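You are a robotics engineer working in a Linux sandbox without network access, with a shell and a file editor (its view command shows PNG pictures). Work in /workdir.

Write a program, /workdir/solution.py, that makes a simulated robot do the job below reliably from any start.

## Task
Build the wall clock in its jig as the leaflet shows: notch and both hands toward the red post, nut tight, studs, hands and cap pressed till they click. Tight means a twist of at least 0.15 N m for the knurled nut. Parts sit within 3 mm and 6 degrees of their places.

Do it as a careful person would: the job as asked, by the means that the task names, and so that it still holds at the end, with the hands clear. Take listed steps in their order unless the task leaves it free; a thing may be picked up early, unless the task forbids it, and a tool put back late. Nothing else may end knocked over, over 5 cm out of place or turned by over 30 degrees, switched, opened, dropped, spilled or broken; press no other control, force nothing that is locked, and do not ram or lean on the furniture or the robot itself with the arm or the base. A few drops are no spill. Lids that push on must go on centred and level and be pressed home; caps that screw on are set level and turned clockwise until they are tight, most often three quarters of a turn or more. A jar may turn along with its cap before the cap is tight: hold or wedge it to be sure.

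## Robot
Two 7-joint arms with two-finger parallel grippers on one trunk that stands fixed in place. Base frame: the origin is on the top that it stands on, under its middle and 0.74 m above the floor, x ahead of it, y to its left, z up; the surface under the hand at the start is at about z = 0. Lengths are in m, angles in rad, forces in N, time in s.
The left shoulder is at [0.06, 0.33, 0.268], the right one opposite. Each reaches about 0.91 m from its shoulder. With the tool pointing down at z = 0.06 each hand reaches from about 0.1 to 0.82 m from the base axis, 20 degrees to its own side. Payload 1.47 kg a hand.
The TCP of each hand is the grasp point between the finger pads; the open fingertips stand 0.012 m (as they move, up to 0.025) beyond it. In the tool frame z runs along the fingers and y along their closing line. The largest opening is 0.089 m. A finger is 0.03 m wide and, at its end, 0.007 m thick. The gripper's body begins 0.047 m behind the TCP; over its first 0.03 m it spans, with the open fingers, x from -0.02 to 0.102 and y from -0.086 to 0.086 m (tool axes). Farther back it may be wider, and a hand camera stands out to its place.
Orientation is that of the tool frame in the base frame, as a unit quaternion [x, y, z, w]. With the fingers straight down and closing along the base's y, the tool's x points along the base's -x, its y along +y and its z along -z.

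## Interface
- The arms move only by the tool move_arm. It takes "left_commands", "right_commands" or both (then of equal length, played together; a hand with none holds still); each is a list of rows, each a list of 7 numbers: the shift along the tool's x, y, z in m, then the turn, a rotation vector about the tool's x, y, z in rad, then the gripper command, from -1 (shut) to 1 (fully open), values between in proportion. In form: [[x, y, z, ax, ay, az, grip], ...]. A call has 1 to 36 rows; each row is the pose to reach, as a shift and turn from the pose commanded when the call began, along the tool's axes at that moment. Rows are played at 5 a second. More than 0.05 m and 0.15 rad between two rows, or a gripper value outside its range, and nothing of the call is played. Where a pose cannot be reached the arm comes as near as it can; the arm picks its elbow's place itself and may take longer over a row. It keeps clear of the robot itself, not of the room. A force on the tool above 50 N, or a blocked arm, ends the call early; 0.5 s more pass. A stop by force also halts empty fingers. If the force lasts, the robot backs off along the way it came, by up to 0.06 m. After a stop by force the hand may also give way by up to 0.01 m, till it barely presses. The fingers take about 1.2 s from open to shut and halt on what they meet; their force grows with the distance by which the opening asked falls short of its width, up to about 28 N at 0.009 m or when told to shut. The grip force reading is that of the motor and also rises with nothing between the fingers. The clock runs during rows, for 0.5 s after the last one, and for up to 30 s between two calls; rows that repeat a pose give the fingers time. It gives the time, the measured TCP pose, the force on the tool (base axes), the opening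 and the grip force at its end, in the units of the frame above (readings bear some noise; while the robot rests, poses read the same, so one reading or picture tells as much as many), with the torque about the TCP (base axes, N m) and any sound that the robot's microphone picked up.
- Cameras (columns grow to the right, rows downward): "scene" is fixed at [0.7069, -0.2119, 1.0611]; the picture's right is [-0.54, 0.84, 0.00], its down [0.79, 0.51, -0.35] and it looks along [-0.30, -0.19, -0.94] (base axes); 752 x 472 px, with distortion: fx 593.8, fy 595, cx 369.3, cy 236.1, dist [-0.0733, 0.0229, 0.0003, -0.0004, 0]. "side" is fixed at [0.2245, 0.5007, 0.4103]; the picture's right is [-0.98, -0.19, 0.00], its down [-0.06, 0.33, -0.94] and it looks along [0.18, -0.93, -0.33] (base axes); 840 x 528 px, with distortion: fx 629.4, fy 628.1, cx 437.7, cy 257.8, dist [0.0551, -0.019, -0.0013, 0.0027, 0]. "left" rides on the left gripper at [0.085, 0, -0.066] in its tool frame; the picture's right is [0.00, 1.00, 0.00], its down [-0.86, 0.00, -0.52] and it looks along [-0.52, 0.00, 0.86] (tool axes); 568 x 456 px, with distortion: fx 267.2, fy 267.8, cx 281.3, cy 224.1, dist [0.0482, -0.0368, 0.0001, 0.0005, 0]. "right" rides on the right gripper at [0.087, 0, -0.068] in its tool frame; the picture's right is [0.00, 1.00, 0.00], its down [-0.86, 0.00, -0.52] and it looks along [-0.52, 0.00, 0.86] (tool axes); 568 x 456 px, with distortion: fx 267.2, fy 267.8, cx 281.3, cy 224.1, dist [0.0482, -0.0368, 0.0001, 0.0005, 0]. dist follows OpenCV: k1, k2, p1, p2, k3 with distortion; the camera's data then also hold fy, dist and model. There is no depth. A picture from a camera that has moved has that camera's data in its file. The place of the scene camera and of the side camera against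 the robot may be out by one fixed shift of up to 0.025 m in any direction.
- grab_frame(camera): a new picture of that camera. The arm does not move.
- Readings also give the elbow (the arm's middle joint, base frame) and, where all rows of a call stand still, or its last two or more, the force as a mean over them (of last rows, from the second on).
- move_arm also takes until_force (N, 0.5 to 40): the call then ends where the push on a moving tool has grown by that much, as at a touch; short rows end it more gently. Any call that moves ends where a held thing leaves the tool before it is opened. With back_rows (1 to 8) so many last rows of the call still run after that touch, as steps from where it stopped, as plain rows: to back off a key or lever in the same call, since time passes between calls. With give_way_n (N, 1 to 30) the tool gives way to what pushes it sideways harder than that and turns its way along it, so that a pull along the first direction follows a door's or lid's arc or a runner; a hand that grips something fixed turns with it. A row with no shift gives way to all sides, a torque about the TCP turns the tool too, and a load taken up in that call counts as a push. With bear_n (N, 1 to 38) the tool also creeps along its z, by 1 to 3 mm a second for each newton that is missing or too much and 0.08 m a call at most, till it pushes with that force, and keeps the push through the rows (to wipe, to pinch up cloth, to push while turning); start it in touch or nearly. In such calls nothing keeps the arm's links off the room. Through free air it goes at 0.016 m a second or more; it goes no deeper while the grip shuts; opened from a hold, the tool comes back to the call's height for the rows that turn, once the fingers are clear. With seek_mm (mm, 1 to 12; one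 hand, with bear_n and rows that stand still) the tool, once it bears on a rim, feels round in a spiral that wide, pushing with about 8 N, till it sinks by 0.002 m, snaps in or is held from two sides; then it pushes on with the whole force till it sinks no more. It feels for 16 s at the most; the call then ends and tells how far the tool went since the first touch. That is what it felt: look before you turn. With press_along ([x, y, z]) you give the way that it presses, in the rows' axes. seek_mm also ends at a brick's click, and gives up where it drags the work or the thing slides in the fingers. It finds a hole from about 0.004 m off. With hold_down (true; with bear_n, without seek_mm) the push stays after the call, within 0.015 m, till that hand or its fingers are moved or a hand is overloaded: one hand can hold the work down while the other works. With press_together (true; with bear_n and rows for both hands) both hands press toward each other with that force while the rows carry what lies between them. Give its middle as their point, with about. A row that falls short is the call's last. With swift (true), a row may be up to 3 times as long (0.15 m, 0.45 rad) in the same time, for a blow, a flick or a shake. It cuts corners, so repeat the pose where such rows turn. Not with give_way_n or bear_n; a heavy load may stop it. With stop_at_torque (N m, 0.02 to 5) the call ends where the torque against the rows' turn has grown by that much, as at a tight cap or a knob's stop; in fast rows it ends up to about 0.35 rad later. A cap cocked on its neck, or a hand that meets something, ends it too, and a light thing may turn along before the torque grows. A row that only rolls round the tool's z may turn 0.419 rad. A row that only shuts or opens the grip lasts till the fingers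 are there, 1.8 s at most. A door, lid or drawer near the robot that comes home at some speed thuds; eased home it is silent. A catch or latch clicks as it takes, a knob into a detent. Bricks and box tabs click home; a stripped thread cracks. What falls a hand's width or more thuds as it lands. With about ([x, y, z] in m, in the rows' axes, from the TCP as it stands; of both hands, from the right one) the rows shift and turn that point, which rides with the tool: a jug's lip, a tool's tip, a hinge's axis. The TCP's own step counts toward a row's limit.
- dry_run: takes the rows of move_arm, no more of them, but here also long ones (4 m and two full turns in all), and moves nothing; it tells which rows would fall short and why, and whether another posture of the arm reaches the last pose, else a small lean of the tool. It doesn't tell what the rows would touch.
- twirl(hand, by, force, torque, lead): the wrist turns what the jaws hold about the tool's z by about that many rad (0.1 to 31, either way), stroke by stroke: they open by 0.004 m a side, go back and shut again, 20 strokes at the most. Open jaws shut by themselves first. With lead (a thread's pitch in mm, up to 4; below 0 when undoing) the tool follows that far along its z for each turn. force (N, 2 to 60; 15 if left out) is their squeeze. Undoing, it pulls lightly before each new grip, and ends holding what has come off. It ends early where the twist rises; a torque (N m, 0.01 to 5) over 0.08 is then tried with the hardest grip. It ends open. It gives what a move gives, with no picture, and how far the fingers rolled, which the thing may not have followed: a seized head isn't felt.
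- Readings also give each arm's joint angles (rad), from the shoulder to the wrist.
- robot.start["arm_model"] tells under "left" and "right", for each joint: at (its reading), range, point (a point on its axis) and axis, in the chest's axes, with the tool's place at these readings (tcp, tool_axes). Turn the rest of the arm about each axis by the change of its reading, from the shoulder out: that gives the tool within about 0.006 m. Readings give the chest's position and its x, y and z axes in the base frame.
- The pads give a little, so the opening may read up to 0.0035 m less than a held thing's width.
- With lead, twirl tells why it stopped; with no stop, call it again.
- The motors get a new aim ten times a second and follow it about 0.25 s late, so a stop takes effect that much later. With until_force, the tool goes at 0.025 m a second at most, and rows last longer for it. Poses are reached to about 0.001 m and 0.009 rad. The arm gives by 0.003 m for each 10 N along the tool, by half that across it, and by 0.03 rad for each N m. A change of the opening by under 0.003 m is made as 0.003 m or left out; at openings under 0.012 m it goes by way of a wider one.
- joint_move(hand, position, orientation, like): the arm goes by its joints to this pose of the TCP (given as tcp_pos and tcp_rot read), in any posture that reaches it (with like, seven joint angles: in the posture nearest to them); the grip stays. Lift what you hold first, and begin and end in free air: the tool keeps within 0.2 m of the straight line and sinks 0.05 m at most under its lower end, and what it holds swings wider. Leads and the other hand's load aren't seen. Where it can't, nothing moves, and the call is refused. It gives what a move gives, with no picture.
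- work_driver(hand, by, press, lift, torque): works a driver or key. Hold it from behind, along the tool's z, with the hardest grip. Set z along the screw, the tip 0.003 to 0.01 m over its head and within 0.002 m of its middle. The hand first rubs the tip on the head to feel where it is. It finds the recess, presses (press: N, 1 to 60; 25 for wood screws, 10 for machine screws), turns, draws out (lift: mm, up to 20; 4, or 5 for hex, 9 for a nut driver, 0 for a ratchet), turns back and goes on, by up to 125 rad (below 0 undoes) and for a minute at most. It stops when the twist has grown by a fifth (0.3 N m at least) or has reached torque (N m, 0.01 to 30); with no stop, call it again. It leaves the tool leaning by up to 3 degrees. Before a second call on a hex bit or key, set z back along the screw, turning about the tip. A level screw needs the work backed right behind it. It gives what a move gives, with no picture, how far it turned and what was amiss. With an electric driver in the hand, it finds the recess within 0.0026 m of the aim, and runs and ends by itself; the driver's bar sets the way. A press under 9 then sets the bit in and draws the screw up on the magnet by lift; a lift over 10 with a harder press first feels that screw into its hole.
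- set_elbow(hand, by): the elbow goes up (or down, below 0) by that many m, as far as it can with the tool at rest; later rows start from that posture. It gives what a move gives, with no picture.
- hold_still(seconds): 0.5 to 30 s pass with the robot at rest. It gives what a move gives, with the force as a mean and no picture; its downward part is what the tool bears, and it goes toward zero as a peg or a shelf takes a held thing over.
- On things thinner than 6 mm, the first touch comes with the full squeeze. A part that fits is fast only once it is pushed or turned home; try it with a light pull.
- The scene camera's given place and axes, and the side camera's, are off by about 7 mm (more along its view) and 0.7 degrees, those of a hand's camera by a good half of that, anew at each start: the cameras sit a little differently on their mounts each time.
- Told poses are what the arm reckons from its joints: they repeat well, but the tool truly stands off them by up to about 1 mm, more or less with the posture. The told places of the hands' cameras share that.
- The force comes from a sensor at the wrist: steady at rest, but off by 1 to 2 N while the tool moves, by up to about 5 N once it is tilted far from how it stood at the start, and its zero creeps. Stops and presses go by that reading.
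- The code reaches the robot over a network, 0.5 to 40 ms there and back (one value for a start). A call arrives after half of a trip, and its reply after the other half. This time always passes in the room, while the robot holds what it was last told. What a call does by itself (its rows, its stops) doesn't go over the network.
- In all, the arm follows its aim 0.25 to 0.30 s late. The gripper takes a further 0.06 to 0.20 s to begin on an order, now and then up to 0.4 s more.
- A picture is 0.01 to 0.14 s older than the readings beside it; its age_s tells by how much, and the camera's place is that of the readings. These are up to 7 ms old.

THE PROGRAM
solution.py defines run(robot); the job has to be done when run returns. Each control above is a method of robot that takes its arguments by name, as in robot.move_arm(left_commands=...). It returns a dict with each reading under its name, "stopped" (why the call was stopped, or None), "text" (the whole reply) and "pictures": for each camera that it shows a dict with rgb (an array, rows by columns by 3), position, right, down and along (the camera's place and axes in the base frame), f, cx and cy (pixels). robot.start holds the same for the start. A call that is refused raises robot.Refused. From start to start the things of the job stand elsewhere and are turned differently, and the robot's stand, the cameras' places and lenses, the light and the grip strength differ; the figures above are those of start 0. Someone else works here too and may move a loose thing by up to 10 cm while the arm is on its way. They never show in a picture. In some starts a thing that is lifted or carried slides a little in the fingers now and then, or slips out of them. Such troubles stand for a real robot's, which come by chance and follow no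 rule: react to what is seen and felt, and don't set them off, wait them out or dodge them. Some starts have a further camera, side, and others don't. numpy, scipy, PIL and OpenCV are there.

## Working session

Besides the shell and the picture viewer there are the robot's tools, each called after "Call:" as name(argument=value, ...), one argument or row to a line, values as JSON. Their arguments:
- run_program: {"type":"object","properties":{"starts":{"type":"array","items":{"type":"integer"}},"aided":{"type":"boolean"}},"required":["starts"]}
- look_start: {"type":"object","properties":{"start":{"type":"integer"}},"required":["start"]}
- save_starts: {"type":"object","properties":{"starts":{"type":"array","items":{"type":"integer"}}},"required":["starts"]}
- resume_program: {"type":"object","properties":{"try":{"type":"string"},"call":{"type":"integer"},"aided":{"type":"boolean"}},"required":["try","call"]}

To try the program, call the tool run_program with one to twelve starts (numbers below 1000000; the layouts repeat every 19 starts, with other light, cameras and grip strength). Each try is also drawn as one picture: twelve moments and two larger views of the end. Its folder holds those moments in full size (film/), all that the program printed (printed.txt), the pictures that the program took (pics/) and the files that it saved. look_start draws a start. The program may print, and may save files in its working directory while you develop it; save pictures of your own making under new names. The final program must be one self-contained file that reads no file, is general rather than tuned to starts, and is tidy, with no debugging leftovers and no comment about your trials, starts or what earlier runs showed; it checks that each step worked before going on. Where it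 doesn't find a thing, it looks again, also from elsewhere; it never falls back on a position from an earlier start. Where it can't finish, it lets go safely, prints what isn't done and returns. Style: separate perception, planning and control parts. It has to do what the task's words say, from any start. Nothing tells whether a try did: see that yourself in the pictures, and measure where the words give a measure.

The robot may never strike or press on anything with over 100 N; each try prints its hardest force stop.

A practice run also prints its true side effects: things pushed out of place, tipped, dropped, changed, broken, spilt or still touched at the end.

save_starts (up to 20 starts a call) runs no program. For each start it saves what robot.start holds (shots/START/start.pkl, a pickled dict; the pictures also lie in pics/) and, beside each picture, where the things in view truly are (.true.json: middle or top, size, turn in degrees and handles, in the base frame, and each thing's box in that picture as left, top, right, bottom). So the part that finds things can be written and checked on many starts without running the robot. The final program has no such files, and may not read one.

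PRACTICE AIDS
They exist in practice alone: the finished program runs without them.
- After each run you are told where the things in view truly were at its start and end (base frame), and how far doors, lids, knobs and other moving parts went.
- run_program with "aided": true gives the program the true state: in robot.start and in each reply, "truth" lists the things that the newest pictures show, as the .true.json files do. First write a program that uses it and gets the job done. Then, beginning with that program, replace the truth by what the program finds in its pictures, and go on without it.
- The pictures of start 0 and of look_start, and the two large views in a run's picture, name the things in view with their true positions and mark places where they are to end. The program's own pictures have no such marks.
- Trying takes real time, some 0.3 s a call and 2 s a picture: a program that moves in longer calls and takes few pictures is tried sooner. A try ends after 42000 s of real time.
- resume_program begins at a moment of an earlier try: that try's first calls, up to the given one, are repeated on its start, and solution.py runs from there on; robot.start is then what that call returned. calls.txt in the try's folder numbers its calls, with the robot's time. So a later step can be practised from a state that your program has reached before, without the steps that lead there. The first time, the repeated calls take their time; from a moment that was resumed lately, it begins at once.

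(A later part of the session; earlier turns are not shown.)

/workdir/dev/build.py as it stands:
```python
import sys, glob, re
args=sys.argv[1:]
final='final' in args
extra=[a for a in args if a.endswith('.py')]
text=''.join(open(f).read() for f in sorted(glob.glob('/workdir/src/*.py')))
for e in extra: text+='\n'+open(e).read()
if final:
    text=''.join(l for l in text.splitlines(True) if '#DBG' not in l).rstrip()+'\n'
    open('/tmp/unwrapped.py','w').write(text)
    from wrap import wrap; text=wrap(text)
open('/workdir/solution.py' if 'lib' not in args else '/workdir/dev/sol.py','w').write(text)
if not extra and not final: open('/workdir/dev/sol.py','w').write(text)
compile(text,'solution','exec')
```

```bash
cd /workdir; wc src/*.py
```

```text
   174    771   6358 src/00_head.py
   225   1232   9569 src/10_models.py
   344   2142  18207 src/20_perception.py
   202   1408  10864 src/22_silhouettes.py
   380   2971  22933 src/24_search.py
   226   1537  13416 src/30_planning.py
   204   1433  11379 src/32_bench.py
   324   2516  18460 src/34_grasps.py
   191   1018   9695 src/40_control.py
   310   1848  16743 src/45_rig.py
   300   1979  18033 src/47_scout.py
   686   3739  35661 src/50_job.py
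    45    493   4208 src/60_debug.py
  3611  23087 195526 total
```

```bash
cd /workdir && cp solution.py dev/final_6.py && python3 dev/build.py && tail -30 solution.py
```

```text
        if a is not job.arm: return  #DBG
        c, r = a.kinematics.balls(a.posture, np.zeros((0, 4))); b = job.bench; s = b.room() + b.things()  #DBG
        g = np.array([x.distance(c[0]) - r for x in s]); i, j = np.unravel_index(g.argmin(), g.shape)  #DBG
        if g.min() < 0.004: log('LINK CLOSE', mm(g.min()), 'solid', i, 'ball', j, a.posture)  #DBG
    def peek(name):  #DBG
        job.arm.picture('scene' if job.rig.load and job.rig.load.thing is FACE else None); _snap(job.rig, name)  #DBG
        if job.rig.load: _tell(job.rig, job.rig.load.thing, job.rig.load_pose)  #DBG
    _LOG['hook'] = hook; _LOG['peek'] = peek  #DBG
def _save(job, number, name):  #DBG
    log('STEP', number, name)  #DBG
    names = {id(v): k for k, v in globals().items() if isinstance(v, (Part, Body)) or (isinstance(v, type) and v.__module__ == Job.__module__)}  #DBG
    names[id(job.robot)] = 'robot'  #DBG
    class P(pickle.Pickler):  #DBG
        def persistent_id(s, o): return names.get(id(o))  #DBG
    if job.arm is None: return  #DBG
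    reply = job.arm.reply; job.arm.grabbed = None; job.arm.reply = {k: v for k, v in reply.items() if k != 'pictures'}  #DBG
    with open('state_%02d.pk' % number, 'wb') as f: P(f).dump((job, number, _LOG['calls']))  #DBG
def _restore(robot, path):  #DBG
    class U(pickle.Unpickler):  #DBG
        def persistent_load(s, k): return robot if k == 'robot' else globals()[k]  #DBG
    job, _LOG['from'], _LOG['calls'] = U(open(path, 'rb')).load(); _watch_over(job); job.arm.kinematics.__dict__.pop('link_balls', None); job.arm.planner = Planner(job.arm.kinematics); job.bench.__dict__.setdefault('surprises', [])  #DBG
    job.__dict__.setdefault('due', None); job.scout.__dict__.setdefault('scene_error', None); job.__dict__.setdefault('faults', []); job.rig.__dict__.setdefault('misses', []); job.rig.__dict__.setdefault('berth', .006)  #DBG
    return job  #DBG
def run(robot):  #DBG
    _watch(6000)  #DBG
    try:  #DBG
        job = _restore(robot, RESUME) if 'RESUME' in globals() else Job(robot)  #DBG
        for shortfall in job.build(): print('Not done:', shortfall); log('NOT DONE', shortfall)  #DBG
        log('END'); job.arm.picture('scene'); _snap(job.rig, 'end')  #DBG
    except BaseException: log(traceback.format_exc()); print('EXC')  #DBG
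```

Call:
run_program(
  starts=[283,284,285,286,287,288,289,290,291,292,293,294],
)

```text
start 283: the program ran to its end; ended at 805 s after 557 calls; force stops 0; side effects: none; picture: runs/072_start283/film.png
truly, at the start (base frame, m): steel hanger middle [0.189, -0.146, 0.023], turned 45.0 degrees; rubber washer middle [0.318, -0.276, 0.024], turned 135.0 degrees; poured clock face middle [0.645, -0.452, 0.043], turned 171.0 degrees; brass washer middle [0.281, -0.239, 0.023], turned 135.0 degrees; knurled nut middle [0.218, -0.308, 0.012], turned -19.0 degrees; hour stud middle [0.524, -0.327, 0.006], turned -161.0 degrees; hour stud middle [0.382, -0.458, 0.016], turned 86.0 degrees; hour stud middle [0.113, -0.25, 0.006], turned 24.0 degrees; hour stud middle [0.472, -0.128, 0.006], turned 107.0 degrees; short hour hand middle [0.259, -0.297, 0.026], turned 45.0 degrees; long minute hand middle [0.174, -0.212, 0.026], turned 45.0 degrees; white cap middle [0.364, -0.029, 0.006], turned 36.0 degrees; clock movement middle [0.428, -0.392, 0.075], turned 135.0 degrees; leaflet middle [0.22, -0.601, 0.133], turned 133.0 degrees; parts board middle [0.244, -0.209, 0.011], turned 135.0 degrees
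truly, at the end (base frame, m): steel hanger middle [0.189, -0.146, 0.023], turned 45.0 degrees; rubber washer middle [0.318, -0.276, 0.024], turned 135.0 degrees; poured clock face middle [0.645, -0.452, 0.043], turned 171.0 degrees; brass washer middle [0.281, -0.239, 0.023], turned 135.0 degrees; knurled nut middle [0.218, -0.308, 0.012], turned -19.0 degrees; hour stud middle [0.524, -0.327, 0.006], turned -161.0 degrees; hour stud middle [0.382, -0.458, 0.016], turned 86.0 degrees; hour stud middle [0.113, -0.25, 0.006], turned 24.0 degrees; hour stud middle [0.472, -0.128, 0.006], turned 107.0 degrees; short hour hand middle [0.259, -0.297, 0.026], turned 45.0 degrees; long minute hand middle [0.174, -0.212, 0.026], turned 45.0 degrees; white cap middle [0.364, -0.029, 0.006], turned 36.0 degrees; parts board middle [0.244, -0.209, 0.011], turned 135.0 degrees; clock movement middle [0.428, -0.392, 0.075], turned 135.0 degrees; leaflet middle [0.22, -0.601, 0.133], turned 133.0 degrees
Not done: finding the jig and the parts: too many indices for array: array is 1-dimensional, but 2 were indexed
Not done: making room
Not done: measuring the shaft
Not done: the hanger
Not done: the rubber washer
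Not done: the clock face
Not done: the brass washer
Not done: putting the nut on
Not done: tightening the nut
Not done: hour stud 1
Not done: hour stud 2
Not done: hour stud 3
Not done: hour stud 4
Not done: the hour hand
Not done: the minute hand
Not done: the cap

start 284: the program ran to its end; ended at 796 s after 559 calls; force stops 0; side effects: none; picture: runs/072_start284/film.png
truly, at the start (base frame, m): steel hanger middle [0.278, -0.175, 0.023], turned 47.0 degrees; rubber washer middle [0.412, -0.299, 0.024], turned 137.0 degrees; poured clock face middle [0.678, -0.588, 0.043], turned 140.0 degrees; brass washer middle [0.374, -0.263, 0.023], turned 137.0 degrees; knurled nut middle [0.387, -0.377, 0.012], turned 145.0 degrees; hour stud middle [0.248, -0.074, 0.006], turned 101.0 degrees; hour stud middle [0.653, -0.196, 0.006], turned 4.0 degrees; hour stud middle [0.518, -0.097, 0.006], turned -98.0 degrees; hour stud middle [0.297, -0.349, 0.006], turned 119.0 degrees; short hour hand middle [0.354, -0.323, 0.026], turned 47.0 degrees; long minute hand middle [0.266, -0.241, 0.026], turned 47.0 degrees; white cap middle [0.65, -0.394, 0.006], turned 76.0 degrees; clock movement middle [0.534, -0.428, 0.075], turned 135.0 degrees; leaflet middle [0.267, -0.604, 0.133], turned 121.0 degrees; parts board middle [0.335, -0.235, 0.011], turned 137.0 degrees; drying stand middle [0.678, -0.588, 0.02], turned 140.0 degrees
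truly, at the end (base frame, m): steel hanger middle [0.278, -0.175, 0.023], turned 47.0 degrees; rubber washer middle [0.412, -0.299, 0.024], turned 137.0 degrees; poured clock face middle [0.678, -0.588, 0.043], turned 140.0 degrees; brass washer middle [0.374, -0.263, 0.023], turned 137.0 degrees; knurled nut middle [0.387, -0.377, 0.012], turned 145.0 degrees; hour stud middle [0.248, -0.074, 0.006], turned 101.0 degrees; hour stud middle [0.653, -0.196, 0.006], turned 4.0 degrees; hour stud middle [0.518, -0.097, 0.006], turned -98.0 degrees; hour stud middle [0.297, -0.349, 0.006], turned 119.0 degrees; short hour hand middle [0.354, -0.323, 0.026], turned 47.0 degrees; long minute hand middle [0.266, -0.241, 0.026], turned 47.0 degrees; white cap middle [0.65, -0.394, 0.006], turned 76.0 degrees; parts board middle [0.335, -0.235, 0.011], turned 137.0 degrees
Not done: finding the jig and the parts: too many indices for array: array is 1-dimensional, but 2 were indexed
Not done: making room
Not done: measuring the shaft
Not done: the hanger
Not done: the rubber washer
Not done: the clock face
Not done: the brass washer
Not done: putting the nut on
Not done: tightening the nut
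Not done: hour stud 1
Not done: hour stud 2
Not done: hour stud 3
Not done: hour stud 4
Not done: the hour hand
Not done: the minute hand
Not done: the cap

start 285: the program ran to its end; ended at 866 s after 606 calls; force stops 0; side effects: none; picture: runs/072_start285/film.png
truly, at the start (base frame, m): steel hanger middle [0.224, -0.141, 0.023], turned 45.0 degrees; rubber washer middle [0.354, -0.269, 0.024], turned 135.0 degrees; poured clock face middle [0.636, -0.592, 0.043], turned 104.0 degrees; brass washer middle [0.317, -0.233, 0.023], turned 135.0 degrees; knurled nut middle [0.146, -0.052, 0.005], turned 89.0 degrees; hour stud middle [0.417, -0.111, 0.006], turned -117.0 degrees; hour stud middle [0.334, -0.421, 0.006], turned 151.0 degrees; hour stud middle [0.52, -0.254, 0.006], turned 13.0 degrees; hour stud middle [0.257, -0.405, 0.006], turned -51.0 degrees; short hour hand middle [0.295, -0.291, 0.026], turned 45.0 degrees; long minute hand middle [0.21, -0.207, 0.026], turned 45.0 degrees; white cap middle [0.196, -0.318, 0.006], turned 131.0 degrees; clock movement middle [0.463, -0.428, 0.075], turned 135.0 degrees; leaflet middle [0.268, -0.665, 0.133], turned 144.0 degrees; parts board middle [0.279, -0.202, 0.011], turned 135.0 degrees
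truly, at the end (base frame, m): steel hanger middle [0.224, -0.141, 0.023], turned 45.0 degrees; rubber washer middle [0.354, -0.269, 0.024], turned 135.0 degrees; poured clock face middle [0.636, -0.592, 0.043], turned 104.0 degrees; brass washer middle [0.317, -0.233, 0.023], turned 135.0 degrees; knurled nut middle [0.146, -0.052, 0.005], turned 89.0 degrees; hour stud middle [0.417, -0.111, 0.006], turned -117.0 degrees; hour stud middle [0.334, -0.421, 0.006], turned 151.0 degrees; hour stud middle [0.52, -0.254, 0.006], turned 13.0 degrees; hour stud middle [0.257, -0.405, 0.006], turned -51.0 degrees; short hour hand middle [0.295, -0.291, 0.026], turned 45.0 degrees; long minute hand middle [0.21, -0.207, 0.026], turned 45.0 degrees; white cap middle [0.196, -0.318, 0.006], turned 131.0 degrees; parts board middle [0.279, -0.202, 0.011], turned 135.0 degrees
Not done: finding the jig and the parts: too many indices for array: array is 1-dimensional, but 2 were indexed
Not done: making room
Not done: measuring the shaft
Not done: the hanger
Not done: the rubber washer
Not done: the clock face
Not done: the brass washer
Not done: putting the nut on
Not done: tightening the nut
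Not done: hour stud 1
Not done: hour stud 2
Not done: hour stud 3
Not done: hour stud 4
Not done: the hour hand
Not done: the minute hand
Not done: the cap

start 286: the program ran to its end; ended at 854 s after 596 calls; force stops 0; side effects: none; picture: runs/072_start286/film.png
truly, at the start (base frame, m): steel hanger middle [0.229, -0.164, 0.023], turned 42.0 degrees; rubber washer middle [0.352, -0.3, 0.024], turned 132.0 degrees; poured clock face middle [0.731, -0.55, 0.043], turned 132.0 degrees; brass washer middle [0.317, -0.261, 0.023], turned 132.0 degrees; knurled nut middle [0.403, -0.488, 0.005], turned -80.0 degrees; hour stud middle [0.566, -0.3, 0.006], turned -127.0 degrees; hour stud middle [0.283, -0.004, 0.006], turned 178.0 degrees; hour stud middle [0.381, -0.38, 0.006], turned 47.0 degrees; hour stud middle [0.291, -0.107, 0.008], turned 39.0 degrees; short hour hand middle [0.292, -0.318, 0.026], turned 42.0 degrees; long minute hand middle [0.211, -0.23, 0.026], turned 42.0 degrees; white cap middle [0.56, -0.501, 0.006], turned -92.0 degrees; leaflet middle [0.332, -0.66, 0.133], turned 137.0 degrees; clock movement middle [0.499, -0.392, 0.075], turned 135.0 degrees; parts board middle [0.281, -0.229, 0.011], turned 132.0 degrees
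truly, at the end (base frame, m): steel hanger middle [0.229, -0.164, 0.023], turned 42.0 degrees; rubber washer middle [0.352, -0.3, 0.024], turned 132.0 degrees; poured clock face middle [0.731, -0.55, 0.043], turned 132.0 degrees; brass washer middle [0.317, -0.261, 0.023], turned 132.0 degrees; knurled nut middle [0.403, -0.488, 0.005], turned -80.0 degrees; hour stud middle [0.566, -0.3, 0.006], turned -127.0 degrees; hour stud middle [0.283, -0.004, 0.006], turned 178.0 degrees; hour stud middle [0.381, -0.38, 0.006], turned 47.0 degrees; hour stud middle [0.291, -0.107, 0.008], turned 39.0 degrees; short hour hand middle [0.292, -0.318, 0.026], turned 42.0 degrees; long minute hand middle [0.211, -0.23, 0.026], turned 42.0 degrees; white cap middle [0.56, -0.501, 0.006], turned -92.0 degrees; parts board middle [0.281, -0.229, 0.011], turned 132.0 degrees
Not done: finding the jig and the parts: too many indices for array: array is 1-dimensional, but 2 were indexed
Not done: making room
Not done: measuring the shaft
Not done: the hanger
Not done: the rubber washer
Not done: the clock face
Not done: the brass washer
Not done: putting the nut on
Not done: tightening the nut
Not done: hour stud 1
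Not done: hour stud 2
Not done: hour stud 3
Not done: hour stud 4
Not done: the hour hand
Not done: the minute hand
Not done: the cap

start 287: the program ran to its end; ended at 694 s after 475 calls; force stops 0; side effects: none; picture: runs/072_start287/film.png
truly, at the start (base frame, m): steel hanger middle [0.134, 0.032, 0.023], turned 132.0 degrees; rubber washer middle [0.269, 0.155, 0.024], turned -138.0 degrees; poured clock face middle [0.401, 0.435, 0.043], turned -130.0 degrees; brass washer middle [0.231, 0.12, 0.023], turned -138.0 degrees; knurled nut middle [0.258, 0.331, 0.005], turned -144.0 degrees; hour stud middle [0.424, 0.337, 0.006], turned 133.0 degrees; hour stud middle [0.366, 0.06, 0.006], turned 159.0 degrees; hour stud middle [0.184, -0.103, 0.006], turned 81.0 degrees; hour stud middle [0.177, 0.287, 0.006], turned 67.0 degrees; short hour hand middle [0.288, 0.095, 0.026], turned 132.0 degrees; long minute hand middle [0.199, 0.014, 0.026], turned 132.0 degrees; white cap middle [0.459, 0.296, 0.006], turned 39.0 degrees; leaflet middle [0.567, 0.048, 0.133], turned -136.0 degrees; drying stand middle [0.402, 0.435, 0.02], turned -130.0 degrees; clock movement middle [0.357, 0.251, 0.075], turned -135.0 degrees; parts board middle [0.199, 0.084, 0.011], turned -138.0 degrees
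truly, at the end (base frame, m): steel hanger middle [0.134, 0.032, 0.023], turned 132.0 degrees; rubber washer middle [0.269, 0.155, 0.024], turned -138.0 degrees; poured clock face middle [0.401, 0.435, 0.043], turned -130.0 degrees; brass washer middle [0.231, 0.12, 0.023], turned -138.0 degrees; knurled nut middle [0.258, 0.331, 0.005], turned -144.0 degrees; hour stud middle [0.424, 0.337, 0.006], turned 133.0 degrees; hour stud middle [0.366, 0.06, 0.006], turned 159.0 degrees; hour stud middle [0.184, -0.103, 0.006], turned 81.0 degrees; hour stud middle [0.177, 0.287, 0.006], turned 67.0 degrees; short hour hand middle [0.288, 0.095, 0.026], turned 132.0 degrees; long minute hand middle [0.199, 0.014, 0.026], turned 132.0 degrees; white cap middle [0.459, 0.296, 0.006], turned 39.0 degrees; white tip cap middle [0.665, 0.59, 0.025], turned -135.0 degrees; gold tip cap middle [0.697, 0.622, 0.025], turned -135.0 degrees; navy tip cap middle [0.712, 0.575, 0.025], turned -135.0 degrees; clock movement middle [0.357, 0.251, 0.075], turned -135.0 degrees
Not done: finding the jig and the parts: too many indices for array: array is 1-dimensional, but 2 were indexed
Not done: making room
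Not done: measuring the shaft
Not done: the hanger
Not done: the rubber washer
Not done: the clock face
Not done: the brass washer
Not done: putting the nut on
Not done: tightening the nut
Not done: hour stud 1
Not done: hour stud 2
Not done: hour stud 3
Not done: hour stud 4
Not done: the hour hand
Not done: the minute hand
Not done: the cap

start 288: the program ran to its end; ended at 709 s after 488 calls; force stops 0; side effects: none; picture: runs/072_start288/film.png
truly, at the start (base frame, m): steel hanger middle [0.217, 0.189, 0.023], turned 135.0 degrees; rubber washer middle [0.346, 0.318, 0.024], turned -135.0 degrees; poured clock face middle [0.686, 0.567, 0.043], turned -132.0 degrees; brass washer middle [0.31, 0.282, 0.023], turned -135.0 degrees; knurled nut middle [0.377, 0.059, 0.005], turned -84.0 degrees; hour stud middle [0.351, 0.484, 0.006], turned 160.0 degrees; hour stud middle [0.294, 0.098, 0.006], turned 28.0 degrees; hour stud middle [0.163, 0.356, 0.006], turned -148.0 degrees; hour stud middle [0.34, 0.421, 0.006], turned -33.0 degrees; short hour hand middle [0.368, 0.259, 0.026], turned 135.0 degrees; long minute hand middle [0.283, 0.174, 0.026], turned 135.0 degrees; white cap middle [0.437, 0.222, 0.006], turned 162.0 degrees; clock movement middle [0.463, 0.428, 0.075], turned -135.0 degrees; parts board middle [0.279, 0.244, 0.011], turned -135.0 degrees; leaflet middle [0.674, 0.19, 0.133], turned -145.0 degrees
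truly, at the end (base frame, m): steel hanger middle [0.217, 0.189, 0.023], turned 135.0 degrees; rubber washer middle [0.346, 0.318, 0.024], turned -135.0 degrees; poured clock face middle [0.686, 0.567, 0.043], turned -132.0 degrees; brass washer middle [0.31, 0.282, 0.023], turned -135.0 degrees; knurled nut middle [0.377, 0.059, 0.005], turned -84.0 degrees; hour stud middle [0.351, 0.484, 0.006], turned 160.0 degrees; hour stud middle [0.294, 0.098, 0.006], turned 28.0 degrees; hour stud middle [0.163, 0.356, 0.006], turned -148.0 degrees; hour stud middle [0.34, 0.421, 0.006], turned -33.0 degrees; short hour hand middle [0.368, 0.259, 0.026], turned 135.0 degrees; long minute hand middle [0.283, 0.174, 0.026], turned 135.0 degrees; white cap middle [0.437, 0.222, 0.006], turned 162.0 degrees; parts board middle [0.279, 0.244, 0.011], turned -135.0 degrees; clock movement middle [0.463, 0.428, 0.075], turned -135.0 degrees; leaflet middle [0.674, 0.19, 0.133], turned -145.0 degrees
Not done: finding the jig and the parts: too many indices for array: array is 1-dimensional, but 2 were indexed
Not done: making room
Not done: measuring the shaft
Not done: the hanger
Not done: the rubber washer
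Not done: the clock face
Not done: the brass washer
Not done: putting the nut on
Not done: tightening the nut
Not done: hour stud 1
Not done: hour stud 2
Not done: hour stud 3
Not done: hour stud 4
Not done: the hour hand
Not done: the minute hand
Not done: the cap

start 289: the program ran to its end; ended at 763 s after 532 calls; force stops 0; side effects: none; picture: runs/072_start289/film.png
truly, at the start (base frame, m): steel hanger middle [0.252, 0.154, 0.023], turned 135.0 degrees; rubber washer middle [0.382, 0.283, 0.024], turned -135.0 degrees; poured clock face middle [0.603, 0.543, 0.043], turned -120.0 degrees; brass washer middle [0.345, 0.246, 0.023], turned -135.0 degrees; knurled nut middle [0.569, 0.292, 0.011], turned 152.0 degrees; hour stud middle [0.209, 0.096, 0.006], turned 74.0 degrees; hour stud middle [0.56, 0.366, 0.016], turned -178.0 degrees; hour stud middle [0.075, 0.138, 0.006], turned -109.0 degrees; hour stud middle [0.203, 0.412, 0.006], turned -74.0 degrees; short hour hand middle [0.403, 0.224, 0.026], turned 135.0 degrees; long minute hand middle [0.318, 0.139, 0.026], turned 135.0 degrees; white cap middle [0.47, 0.197, 0.006], turned -157.0 degrees; clock movement middle [0.498, 0.393, 0.075], turned -135.0 degrees; parts board middle [0.315, 0.209, 0.011], turned -135.0 degrees; leaflet middle [0.694, 0.184, 0.133], turned -146.0 degrees
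truly, at the end (base frame, m): steel hanger middle [0.252, 0.154, 0.023], turned 135.0 degrees; rubber washer middle [0.382, 0.283, 0.024], turned -135.0 degrees; poured clock face middle [0.603, 0.543, 0.043], turned -120.0 degrees; brass washer middle [0.345, 0.246, 0.023], turned -135.0 degrees; knurled nut middle [0.569, 0.292, 0.011], turned 152.0 degrees; hour stud middle [0.209, 0.096, 0.006], turned 74.0 degrees; hour stud middle [0.56, 0.366, 0.016], turned -178.0 degrees; hour stud middle [0.075, 0.138, 0.006], turned -109.0 degrees; hour stud middle [0.203, 0.412, 0.006], turned -74.0 degrees; short hour hand middle [0.403, 0.224, 0.026], turned 135.0 degrees; long minute hand middle [0.318, 0.139, 0.026], turned 135.0 degrees; white cap middle [0.47, 0.197, 0.006], turned -157.0 degrees; parts board middle [0.315, 0.209, 0.011], turned -135.0 degrees; clock movement middle [0.498, 0.393, 0.075], turned -135.0 degrees
Not done: finding the jig and the parts: too many indices for array: array is 1-dimensional, but 2 were indexed
Not done: making room
Not done: measuring the shaft
Not done: the hanger
Not done: the rubber washer
Not done: the clock face
Not done: the brass washer
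Not done: putting the nut on
Not done: tightening the nut
Not done: hour stud 1
Not done: hour stud 2
Not done: hour stud 3
Not done: hour stud 4
Not done: the hour hand
Not done: the minute hand
Not done: the cap

start 290: the program ran to its end; ended at 777 s after 558 calls; force stops 0; side effects: none; picture: runs/072_start290/film.png
truly, at the start (base frame, m): steel hanger middle [0.338, -0.178, 0.023], turned 42.0 degrees; rubber washer middle [0.461, -0.314, 0.024], turned 132.0 degrees; poured clock face middle [0.716, -0.539, 0.043], turned 171.0 degrees; brass washer middle [0.426, -0.275, 0.023], turned 132.0 degrees; knurled nut middle [0.589, -0.248, 0.005], turned 95.0 degrees; hour stud middle [0.581, -0.336, 0.006], turned 40.0 degrees; hour stud middle [0.423, -0.032, 0.006], turned -125.0 degrees; hour stud middle [0.292, -0.32, 0.006], turned 85.0 degrees; hour stud middle [0.216, -0.295, 0.006], turned 170.0 degrees; short hour hand middle [0.401, -0.333, 0.026], turned 42.0 degrees; long minute hand middle [0.32, -0.243, 0.026], turned 42.0 degrees; white cap middle [0.323, -0.446, 0.006], turned 115.0 degrees; clock movement middle [0.534, -0.428, 0.075], turned 135.0 degrees; leaflet middle [0.258, -0.564, 0.133], turned 135.0 degrees; parts board middle [0.39, -0.243, 0.011], turned 132.0 degrees; drying stand middle [0.716, -0.539, 0.02], turned 171.0 degrees
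truly, at the end (base frame, m): steel hanger middle [0.338, -0.178, 0.023], turned 42.0 degrees; rubber washer middle [0.461, -0.314, 0.024], turned 132.0 degrees; poured clock face middle [0.716, -0.539, 0.043], turned 171.0 degrees; brass washer middle [0.426, -0.275, 0.023], turned 132.0 degrees; knurled nut middle [0.589, -0.248, 0.005], turned 95.0 degrees; hour stud middle [0.581, -0.336, 0.006], turned 40.0 degrees; hour stud middle [0.423, -0.032, 0.006], turned -125.0 degrees; hour stud middle [0.292, -0.32, 0.006], turned 85.0 degrees; hour stud middle [0.216, -0.295, 0.006], turned 170.0 degrees; short hour hand middle [0.401, -0.333, 0.026], turned 42.0 degrees; long minute hand middle [0.32, -0.243, 0.026], turned 42.0 degrees; white cap middle [0.323, -0.446, 0.006], turned 115.0 degrees; parts board middle [0.39, -0.243, 0.011], turned 132.0 degrees
Not done: finding the jig and the parts: too many indices for array: array is 1-dimensional, but 2 were indexed
Not done: making room
Not done: measuring the shaft
Not done: the hanger
Not done: the rubber washer
Not done: the clock face
Not done: the brass washer
Not done: putting the nut on
Not done: tightening the nut
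Not done: hour stud 1
Not done: hour stud 2
Not done: hour stud 3
Not done: hour stud 4
Not done: the hour hand
Not done: the minute hand
Not done: the cap

start 291: the program ran to its end; ended at 730 s after 511 calls; force stops 0; side effects: none; picture: runs/072_start291/film.png
truly, at the start (base frame, m): steel hanger middle [0.263, 0.256, 0.023], turned 135.0 degrees; rubber washer middle [0.392, 0.386, 0.024], turned -135.0 degrees; poured clock face middle [0.692, 0.645, 0.043], turned -164.0 degrees; brass washer middle [0.356, 0.349, 0.023], turned -135.0 degrees; knurled nut middle [0.38, 0.611, 0.005], turned -144.0 degrees; hour stud middle [0.5, 0.283, 0.006], turned 110.0 degrees; hour stud middle [0.156, 0.503, 0.006], turned 134.0 degrees; hour stud middle [0.24, 0.451, 0.006], turned -35.0 degrees; hour stud middle [0.352, 0.043, 0.006], turned 66.0 degrees; short hour hand middle [0.414, 0.327, 0.026], turned 135.0 degrees; long minute hand middle [0.33, 0.242, 0.026], turned 135.0 degrees; white cap middle [0.173, 0.462, 0.006], turned 51.0 degrees
truly, at the end (base frame, m): steel hanger middle [0.263, 0.256, 0.023], turned 135.0 degrees; rubber washer middle [0.392, 0.386, 0.024], turned -135.0 degrees; poured clock face middle [0.692, 0.645, 0.043], turned -164.0 degrees; brass washer middle [0.356, 0.349, 0.023], turned -135.0 degrees; knurled nut middle [0.38, 0.611, 0.005], turned -144.0 degrees; hour stud middle [0.5, 0.283, 0.006], turned 110.0 degrees; hour stud middle [0.156, 0.503, 0.006], turned 134.0 degrees; hour stud middle [0.24, 0.451, 0.006], turned -35.0 degrees; hour stud middle [0.352, 0.043, 0.006], turned 66.0 degrees; short hour hand middle [0.414, 0.327, 0.026], turned 135.0 degrees; long minute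 hand middle [0.33, 0.242, 0.026], turned 135.0 degrees; white cap middle [0.173, 0.462, 0.006], turned 51.0 degrees; parts board middle [0.325, 0.311, 0.011], turned -135.0 degrees
Not done: finding the jig and the parts: too many indices for array: array is 1-dimensional, but 2 were indexed
Not done: making room
Not done: measuring the shaft
Not done: the hanger
Not done: the rubber washer
Not done: the clock face
Not done: the brass washer
Not done: putting the nut on
Not done: tightening the nut
Not done: hour stud 1
Not done: hour stud 2
Not done: hour stud 3
Not done: hour stud 4
Not done: the hour hand
Not done: the minute hand
Not done: the cap

start 292: the program ran to its end; ended at 828 s after 557 calls; force stops 0; side effects: none; picture: runs/072_start292/film.png
truly, at the start (base frame, m): steel hanger middle [0.205, 0.104, 0.023], turned 135.0 degrees; rubber washer middle [0.335, 0.232, 0.024], turned -135.0 degrees; poured clock face middle [0.505, 0.538, 0.043], turned -166.0 degrees; brass washer middle [0.298, 0.196, 0.023], turned -135.0 degrees; knurled nut middle [0.26, -0.014, 0.005], turned -105.0 degrees; hour stud middle [0.131, 0.217, 0.006], turned 160.0 degrees; hour stud middle [0.372, 0.307, 0.016], turned -104.0 degrees; hour stud middle [0.072, 0.043, 0.006], turned -67.0 degrees; hour stud middle [0.069, 0.088, 0.006], turned -66.0 degrees; short hour hand middle [0.357, 0.173, 0.026], turned 135.0 degrees; long minute hand middle [0.271, 0.089, 0.026], turned 135.0 degrees; white cap middle [0.28, 0.349, 0.006], turned -16.0 degrees; leaflet middle [0.613, 0.092, 0.133], turned -141.0 degrees; parts board middle [0.268, 0.158, 0.011], turned -135.0 degrees; drying stand middle [0.505, 0.537, 0.02], turned -166.0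 degrees; clock movement middle [0.428, 0.322, 0.075], turned -135.0 degrees
truly, at the end (base frame, m): steel hanger middle [0.205, 0.104, 0.023], turned 135.0 degrees; rubber washer middle [0.335, 0.232, 0.024], turned -135.0 degrees; poured clock face middle [0.505, 0.538, 0.043], turned -166.0 degrees; brass washer middle [0.298, 0.196, 0.023], turned -135.0 degrees; knurled nut middle [0.26, -0.014, 0.005], turned -105.0 degrees; hour stud middle [0.131, 0.217, 0.006], turned 160.0 degrees; hour stud middle [0.372, 0.307, 0.016], turned -104.0 degrees; hour stud middle [0.072, 0.043, 0.006], turned -67.0 degrees; hour stud middle [0.069, 0.088, 0.006], turned -66.0 degrees; short hour hand middle [0.357, 0.173, 0.026], turned 135.0 degrees; long minute hand middle [0.271, 0.089, 0.026], turned 135.0 degrees; white cap middle [0.28, 0.349, 0.006], turned -16.0 degrees; clock movement middle [0.428, 0.322, 0.075], turned -135.0 degrees; drying stand middle [0.505, 0.537, 0.02], turned -166.0 degrees; parts board middle [0.268, 0.158, 0.011], turned -135.0 degrees
Not done: finding the jig and the parts: too many indices for array: array is 1-dimensional, but 2 were indexed
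Not done: making room
Not done: measuring the shaft
Not done: the hanger
Not done: the rubber washer
Not done: the clock face
Not done: the brass washer
Not done: putting the nut on
Not done: tightening the nut
Not done: hour stud 1
Not done: hour stud 2
Not done: hour stud 3
Not done: hour stud 4
Not done: the hour hand
Not done: the minute hand
Not done: the cap

start 293: the program ran to its end; ended at 811 s after 565 calls; force stops 0; side effects: none; picture: runs/072_start293/film.png
truly, at the start (base frame, m): steel hanger middle [0.247, -0.15, 0.023], turned 44.0 degrees; rubber washer middle [0.374, -0.282, 0.024], turned 134.0 degrees; poured clock face middle [0.705, -0.591, 0.043], turned 164.0 degrees; brass washer middle [0.338, -0.245, 0.023], turned 134.0 degrees; knurled nut middle [0.386, -0.487, 0.005], turned -50.0 degrees; hour stud middle [0.33, -0.008, 0.006], turned -160.0 degrees; hour stud middle [0.55, -0.127, 0.006], turned 176.0 degrees; hour stud middle [0.464, -0.273, 0.006], turned -153.0 degrees; hour stud middle [0.315, -0.444, 0.006], turned 32.0 degrees; short hour hand middle [0.315, -0.302, 0.026], turned 44.0 degrees; long minute hand middle [0.232, -0.216, 0.026], turned 44.0 degrees; white cap middle [0.292, -0.198, 0.02], turned -23.0 degrees; clock movement middle [0.499, -0.392, 0.075], turned 135.0 degrees; leaflet middle [0.232, -0.573, 0.133], turned 132.0 degrees; parts board middle [0.301, -0.213, 0.011], turned 134.0 degrees; drying stand middle [0.705, -0.591, 0.02], turned 164.0 degrees
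truly, at the end (base frame, m): steel hanger middle [0.247, -0.15, 0.023], turned 44.0 degrees; rubber washer middle [0.374, -0.282, 0.024], turned 134.0 degrees; poured clock face middle [0.705, -0.591, 0.043], turned 164.0 degrees; brass washer middle [0.338, -0.245, 0.023], turned 134.0 degrees; knurled nut middle [0.386, -0.487, 0.005], turned -50.0 degrees; hour stud middle [0.33, -0.008, 0.006], turned -160.0 degrees; hour stud middle [0.55, -0.127, 0.006], turned 176.0 degrees; hour stud middle [0.464, -0.273, 0.006], turned -153.0 degrees; hour stud middle [0.315, -0.444, 0.006], turned 32.0 degrees; short hour hand middle [0.315, -0.302, 0.026], turned 44.0 degrees; long minute hand middle [0.232, -0.216, 0.026], turned 44.0 degrees; white cap middle [0.292, -0.198, 0.02], turned -23.0 degrees; drying stand middle [0.705, -0.591, 0.02], turned 164.0 degrees; navy tip cap middle [0.823, -0.747, 0.025], turned 135.0 degrees; white tip cap middle [0.837, -0.7, 0.025], turned 135.0 degrees; clock movement middle [0.499, -0.392, 0.075], turned 135.0 degrees
Not done: finding the jig and the parts: too many indices for array: array is 1-dimensional, but 2 were indexed
Not done: making room
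Not done: measuring the shaft
Not done: the hanger
Not done: the rubber washer
Not done: the clock face
Not done: the brass washer
Not done: putting the nut on
Not done: tightening the nut
Not done: hour stud 1
Not done: hour stud 2
Not done: hour stud 3
Not done: hour stud 4
Not done: the hour hand
Not done: the minute hand
Not done: the cap

start 294: the program ran to its end; ended at 822 s after 551 calls; force stops 0; side effects: none; picture: runs/072_start294/film.png
truly, at the start (base frame, m): steel hanger middle [0.252, 0.153, 0.023], turned 135.0 degrees; rubber washer middle [0.382, 0.283, 0.024], turned -135.0 degrees; poured clock face middle [0.648, 0.531, 0.043], turned -147.0 degrees; brass washer middle [0.345, 0.246, 0.023], turned -135.0 degrees; knurled nut middle [0.4, 0.068, 0.005], turned -66.0 degrees; hour stud middle [0.199, 0.371, 0.006], turned -149.0 degrees; hour stud middle [0.39, 0.459, 0.006], turned -170.0 degrees; hour stud middle [0.173, 0.094, 0.006], turned -155.0 degrees; hour stud middle [0.591, 0.254, 0.006], turned 99.0 degrees; short hour hand middle [0.403, 0.224, 0.026], turned 135.0 degrees; long minute hand middle [0.319, 0.139, 0.026], turned 135.0 degrees; white cap middle [0.468, 0.108, 0.006], turned -77.0 degrees; leaflet middle [0.64, 0.091, 0.133], turned -135.0 degrees; clock movement middle [0.499, 0.392, 0.075], turned -135.0 degrees; parts board middle [0.315, 0.209, 0.011], turned -135.0 degrees; drying stand middle [0.648, 0.53, 0.02], turned -147.0 degrees
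truly, at the end (base frame, m): steel hanger middle [0.252, 0.153, 0.023], turned 135.0 degrees; rubber washer middle [0.382, 0.283, 0.024], turned -135.0 degrees; poured clock face middle [0.648, 0.531, 0.043], turned -147.0 degrees; brass washer middle [0.345, 0.246, 0.023], turned -135.0 degrees; knurled nut middle [0.4, 0.068, 0.005], turned -66.0 degrees; hour stud middle [0.199, 0.371, 0.006], turned -149.0 degrees; hour stud middle [0.39, 0.459, 0.006], turned -170.0 degrees; hour stud middle [0.173, 0.094, 0.006], turned -155.0 degrees; hour stud middle [0.591, 0.254, 0.006], turned 99.0 degrees; short hour hand middle [0.403, 0.224, 0.026], turned 135.0 degrees; long minute hand middle [0.319, 0.139, 0.026], turned 135.0 degrees; white cap middle [0.468, 0.108, 0.006], turned -77.0 degrees; parts board middle [0.315, 0.209, 0.011], turned -135.0 degrees; leaflet middle [0.64, 0.091, 0.133], turned -135.0 degrees
Not done: finding the jig and the parts: too many indices for array: array is 1-dimensional, but 2 were indexed
Not done: making room
Not done: measuring the shaft
Not done: the hanger
Not done: the rubber washer
Not done: the clock face
Not done: the brass washer
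Not done: putting the nut on
Not done: tightening the nut
Not done: hour stud 1
Not done: hour stud 2
Not done: hour stud 3
Not done: hour stud 4
Not done: the hour hand
Not done: the minute hand
Not done: the cap
```

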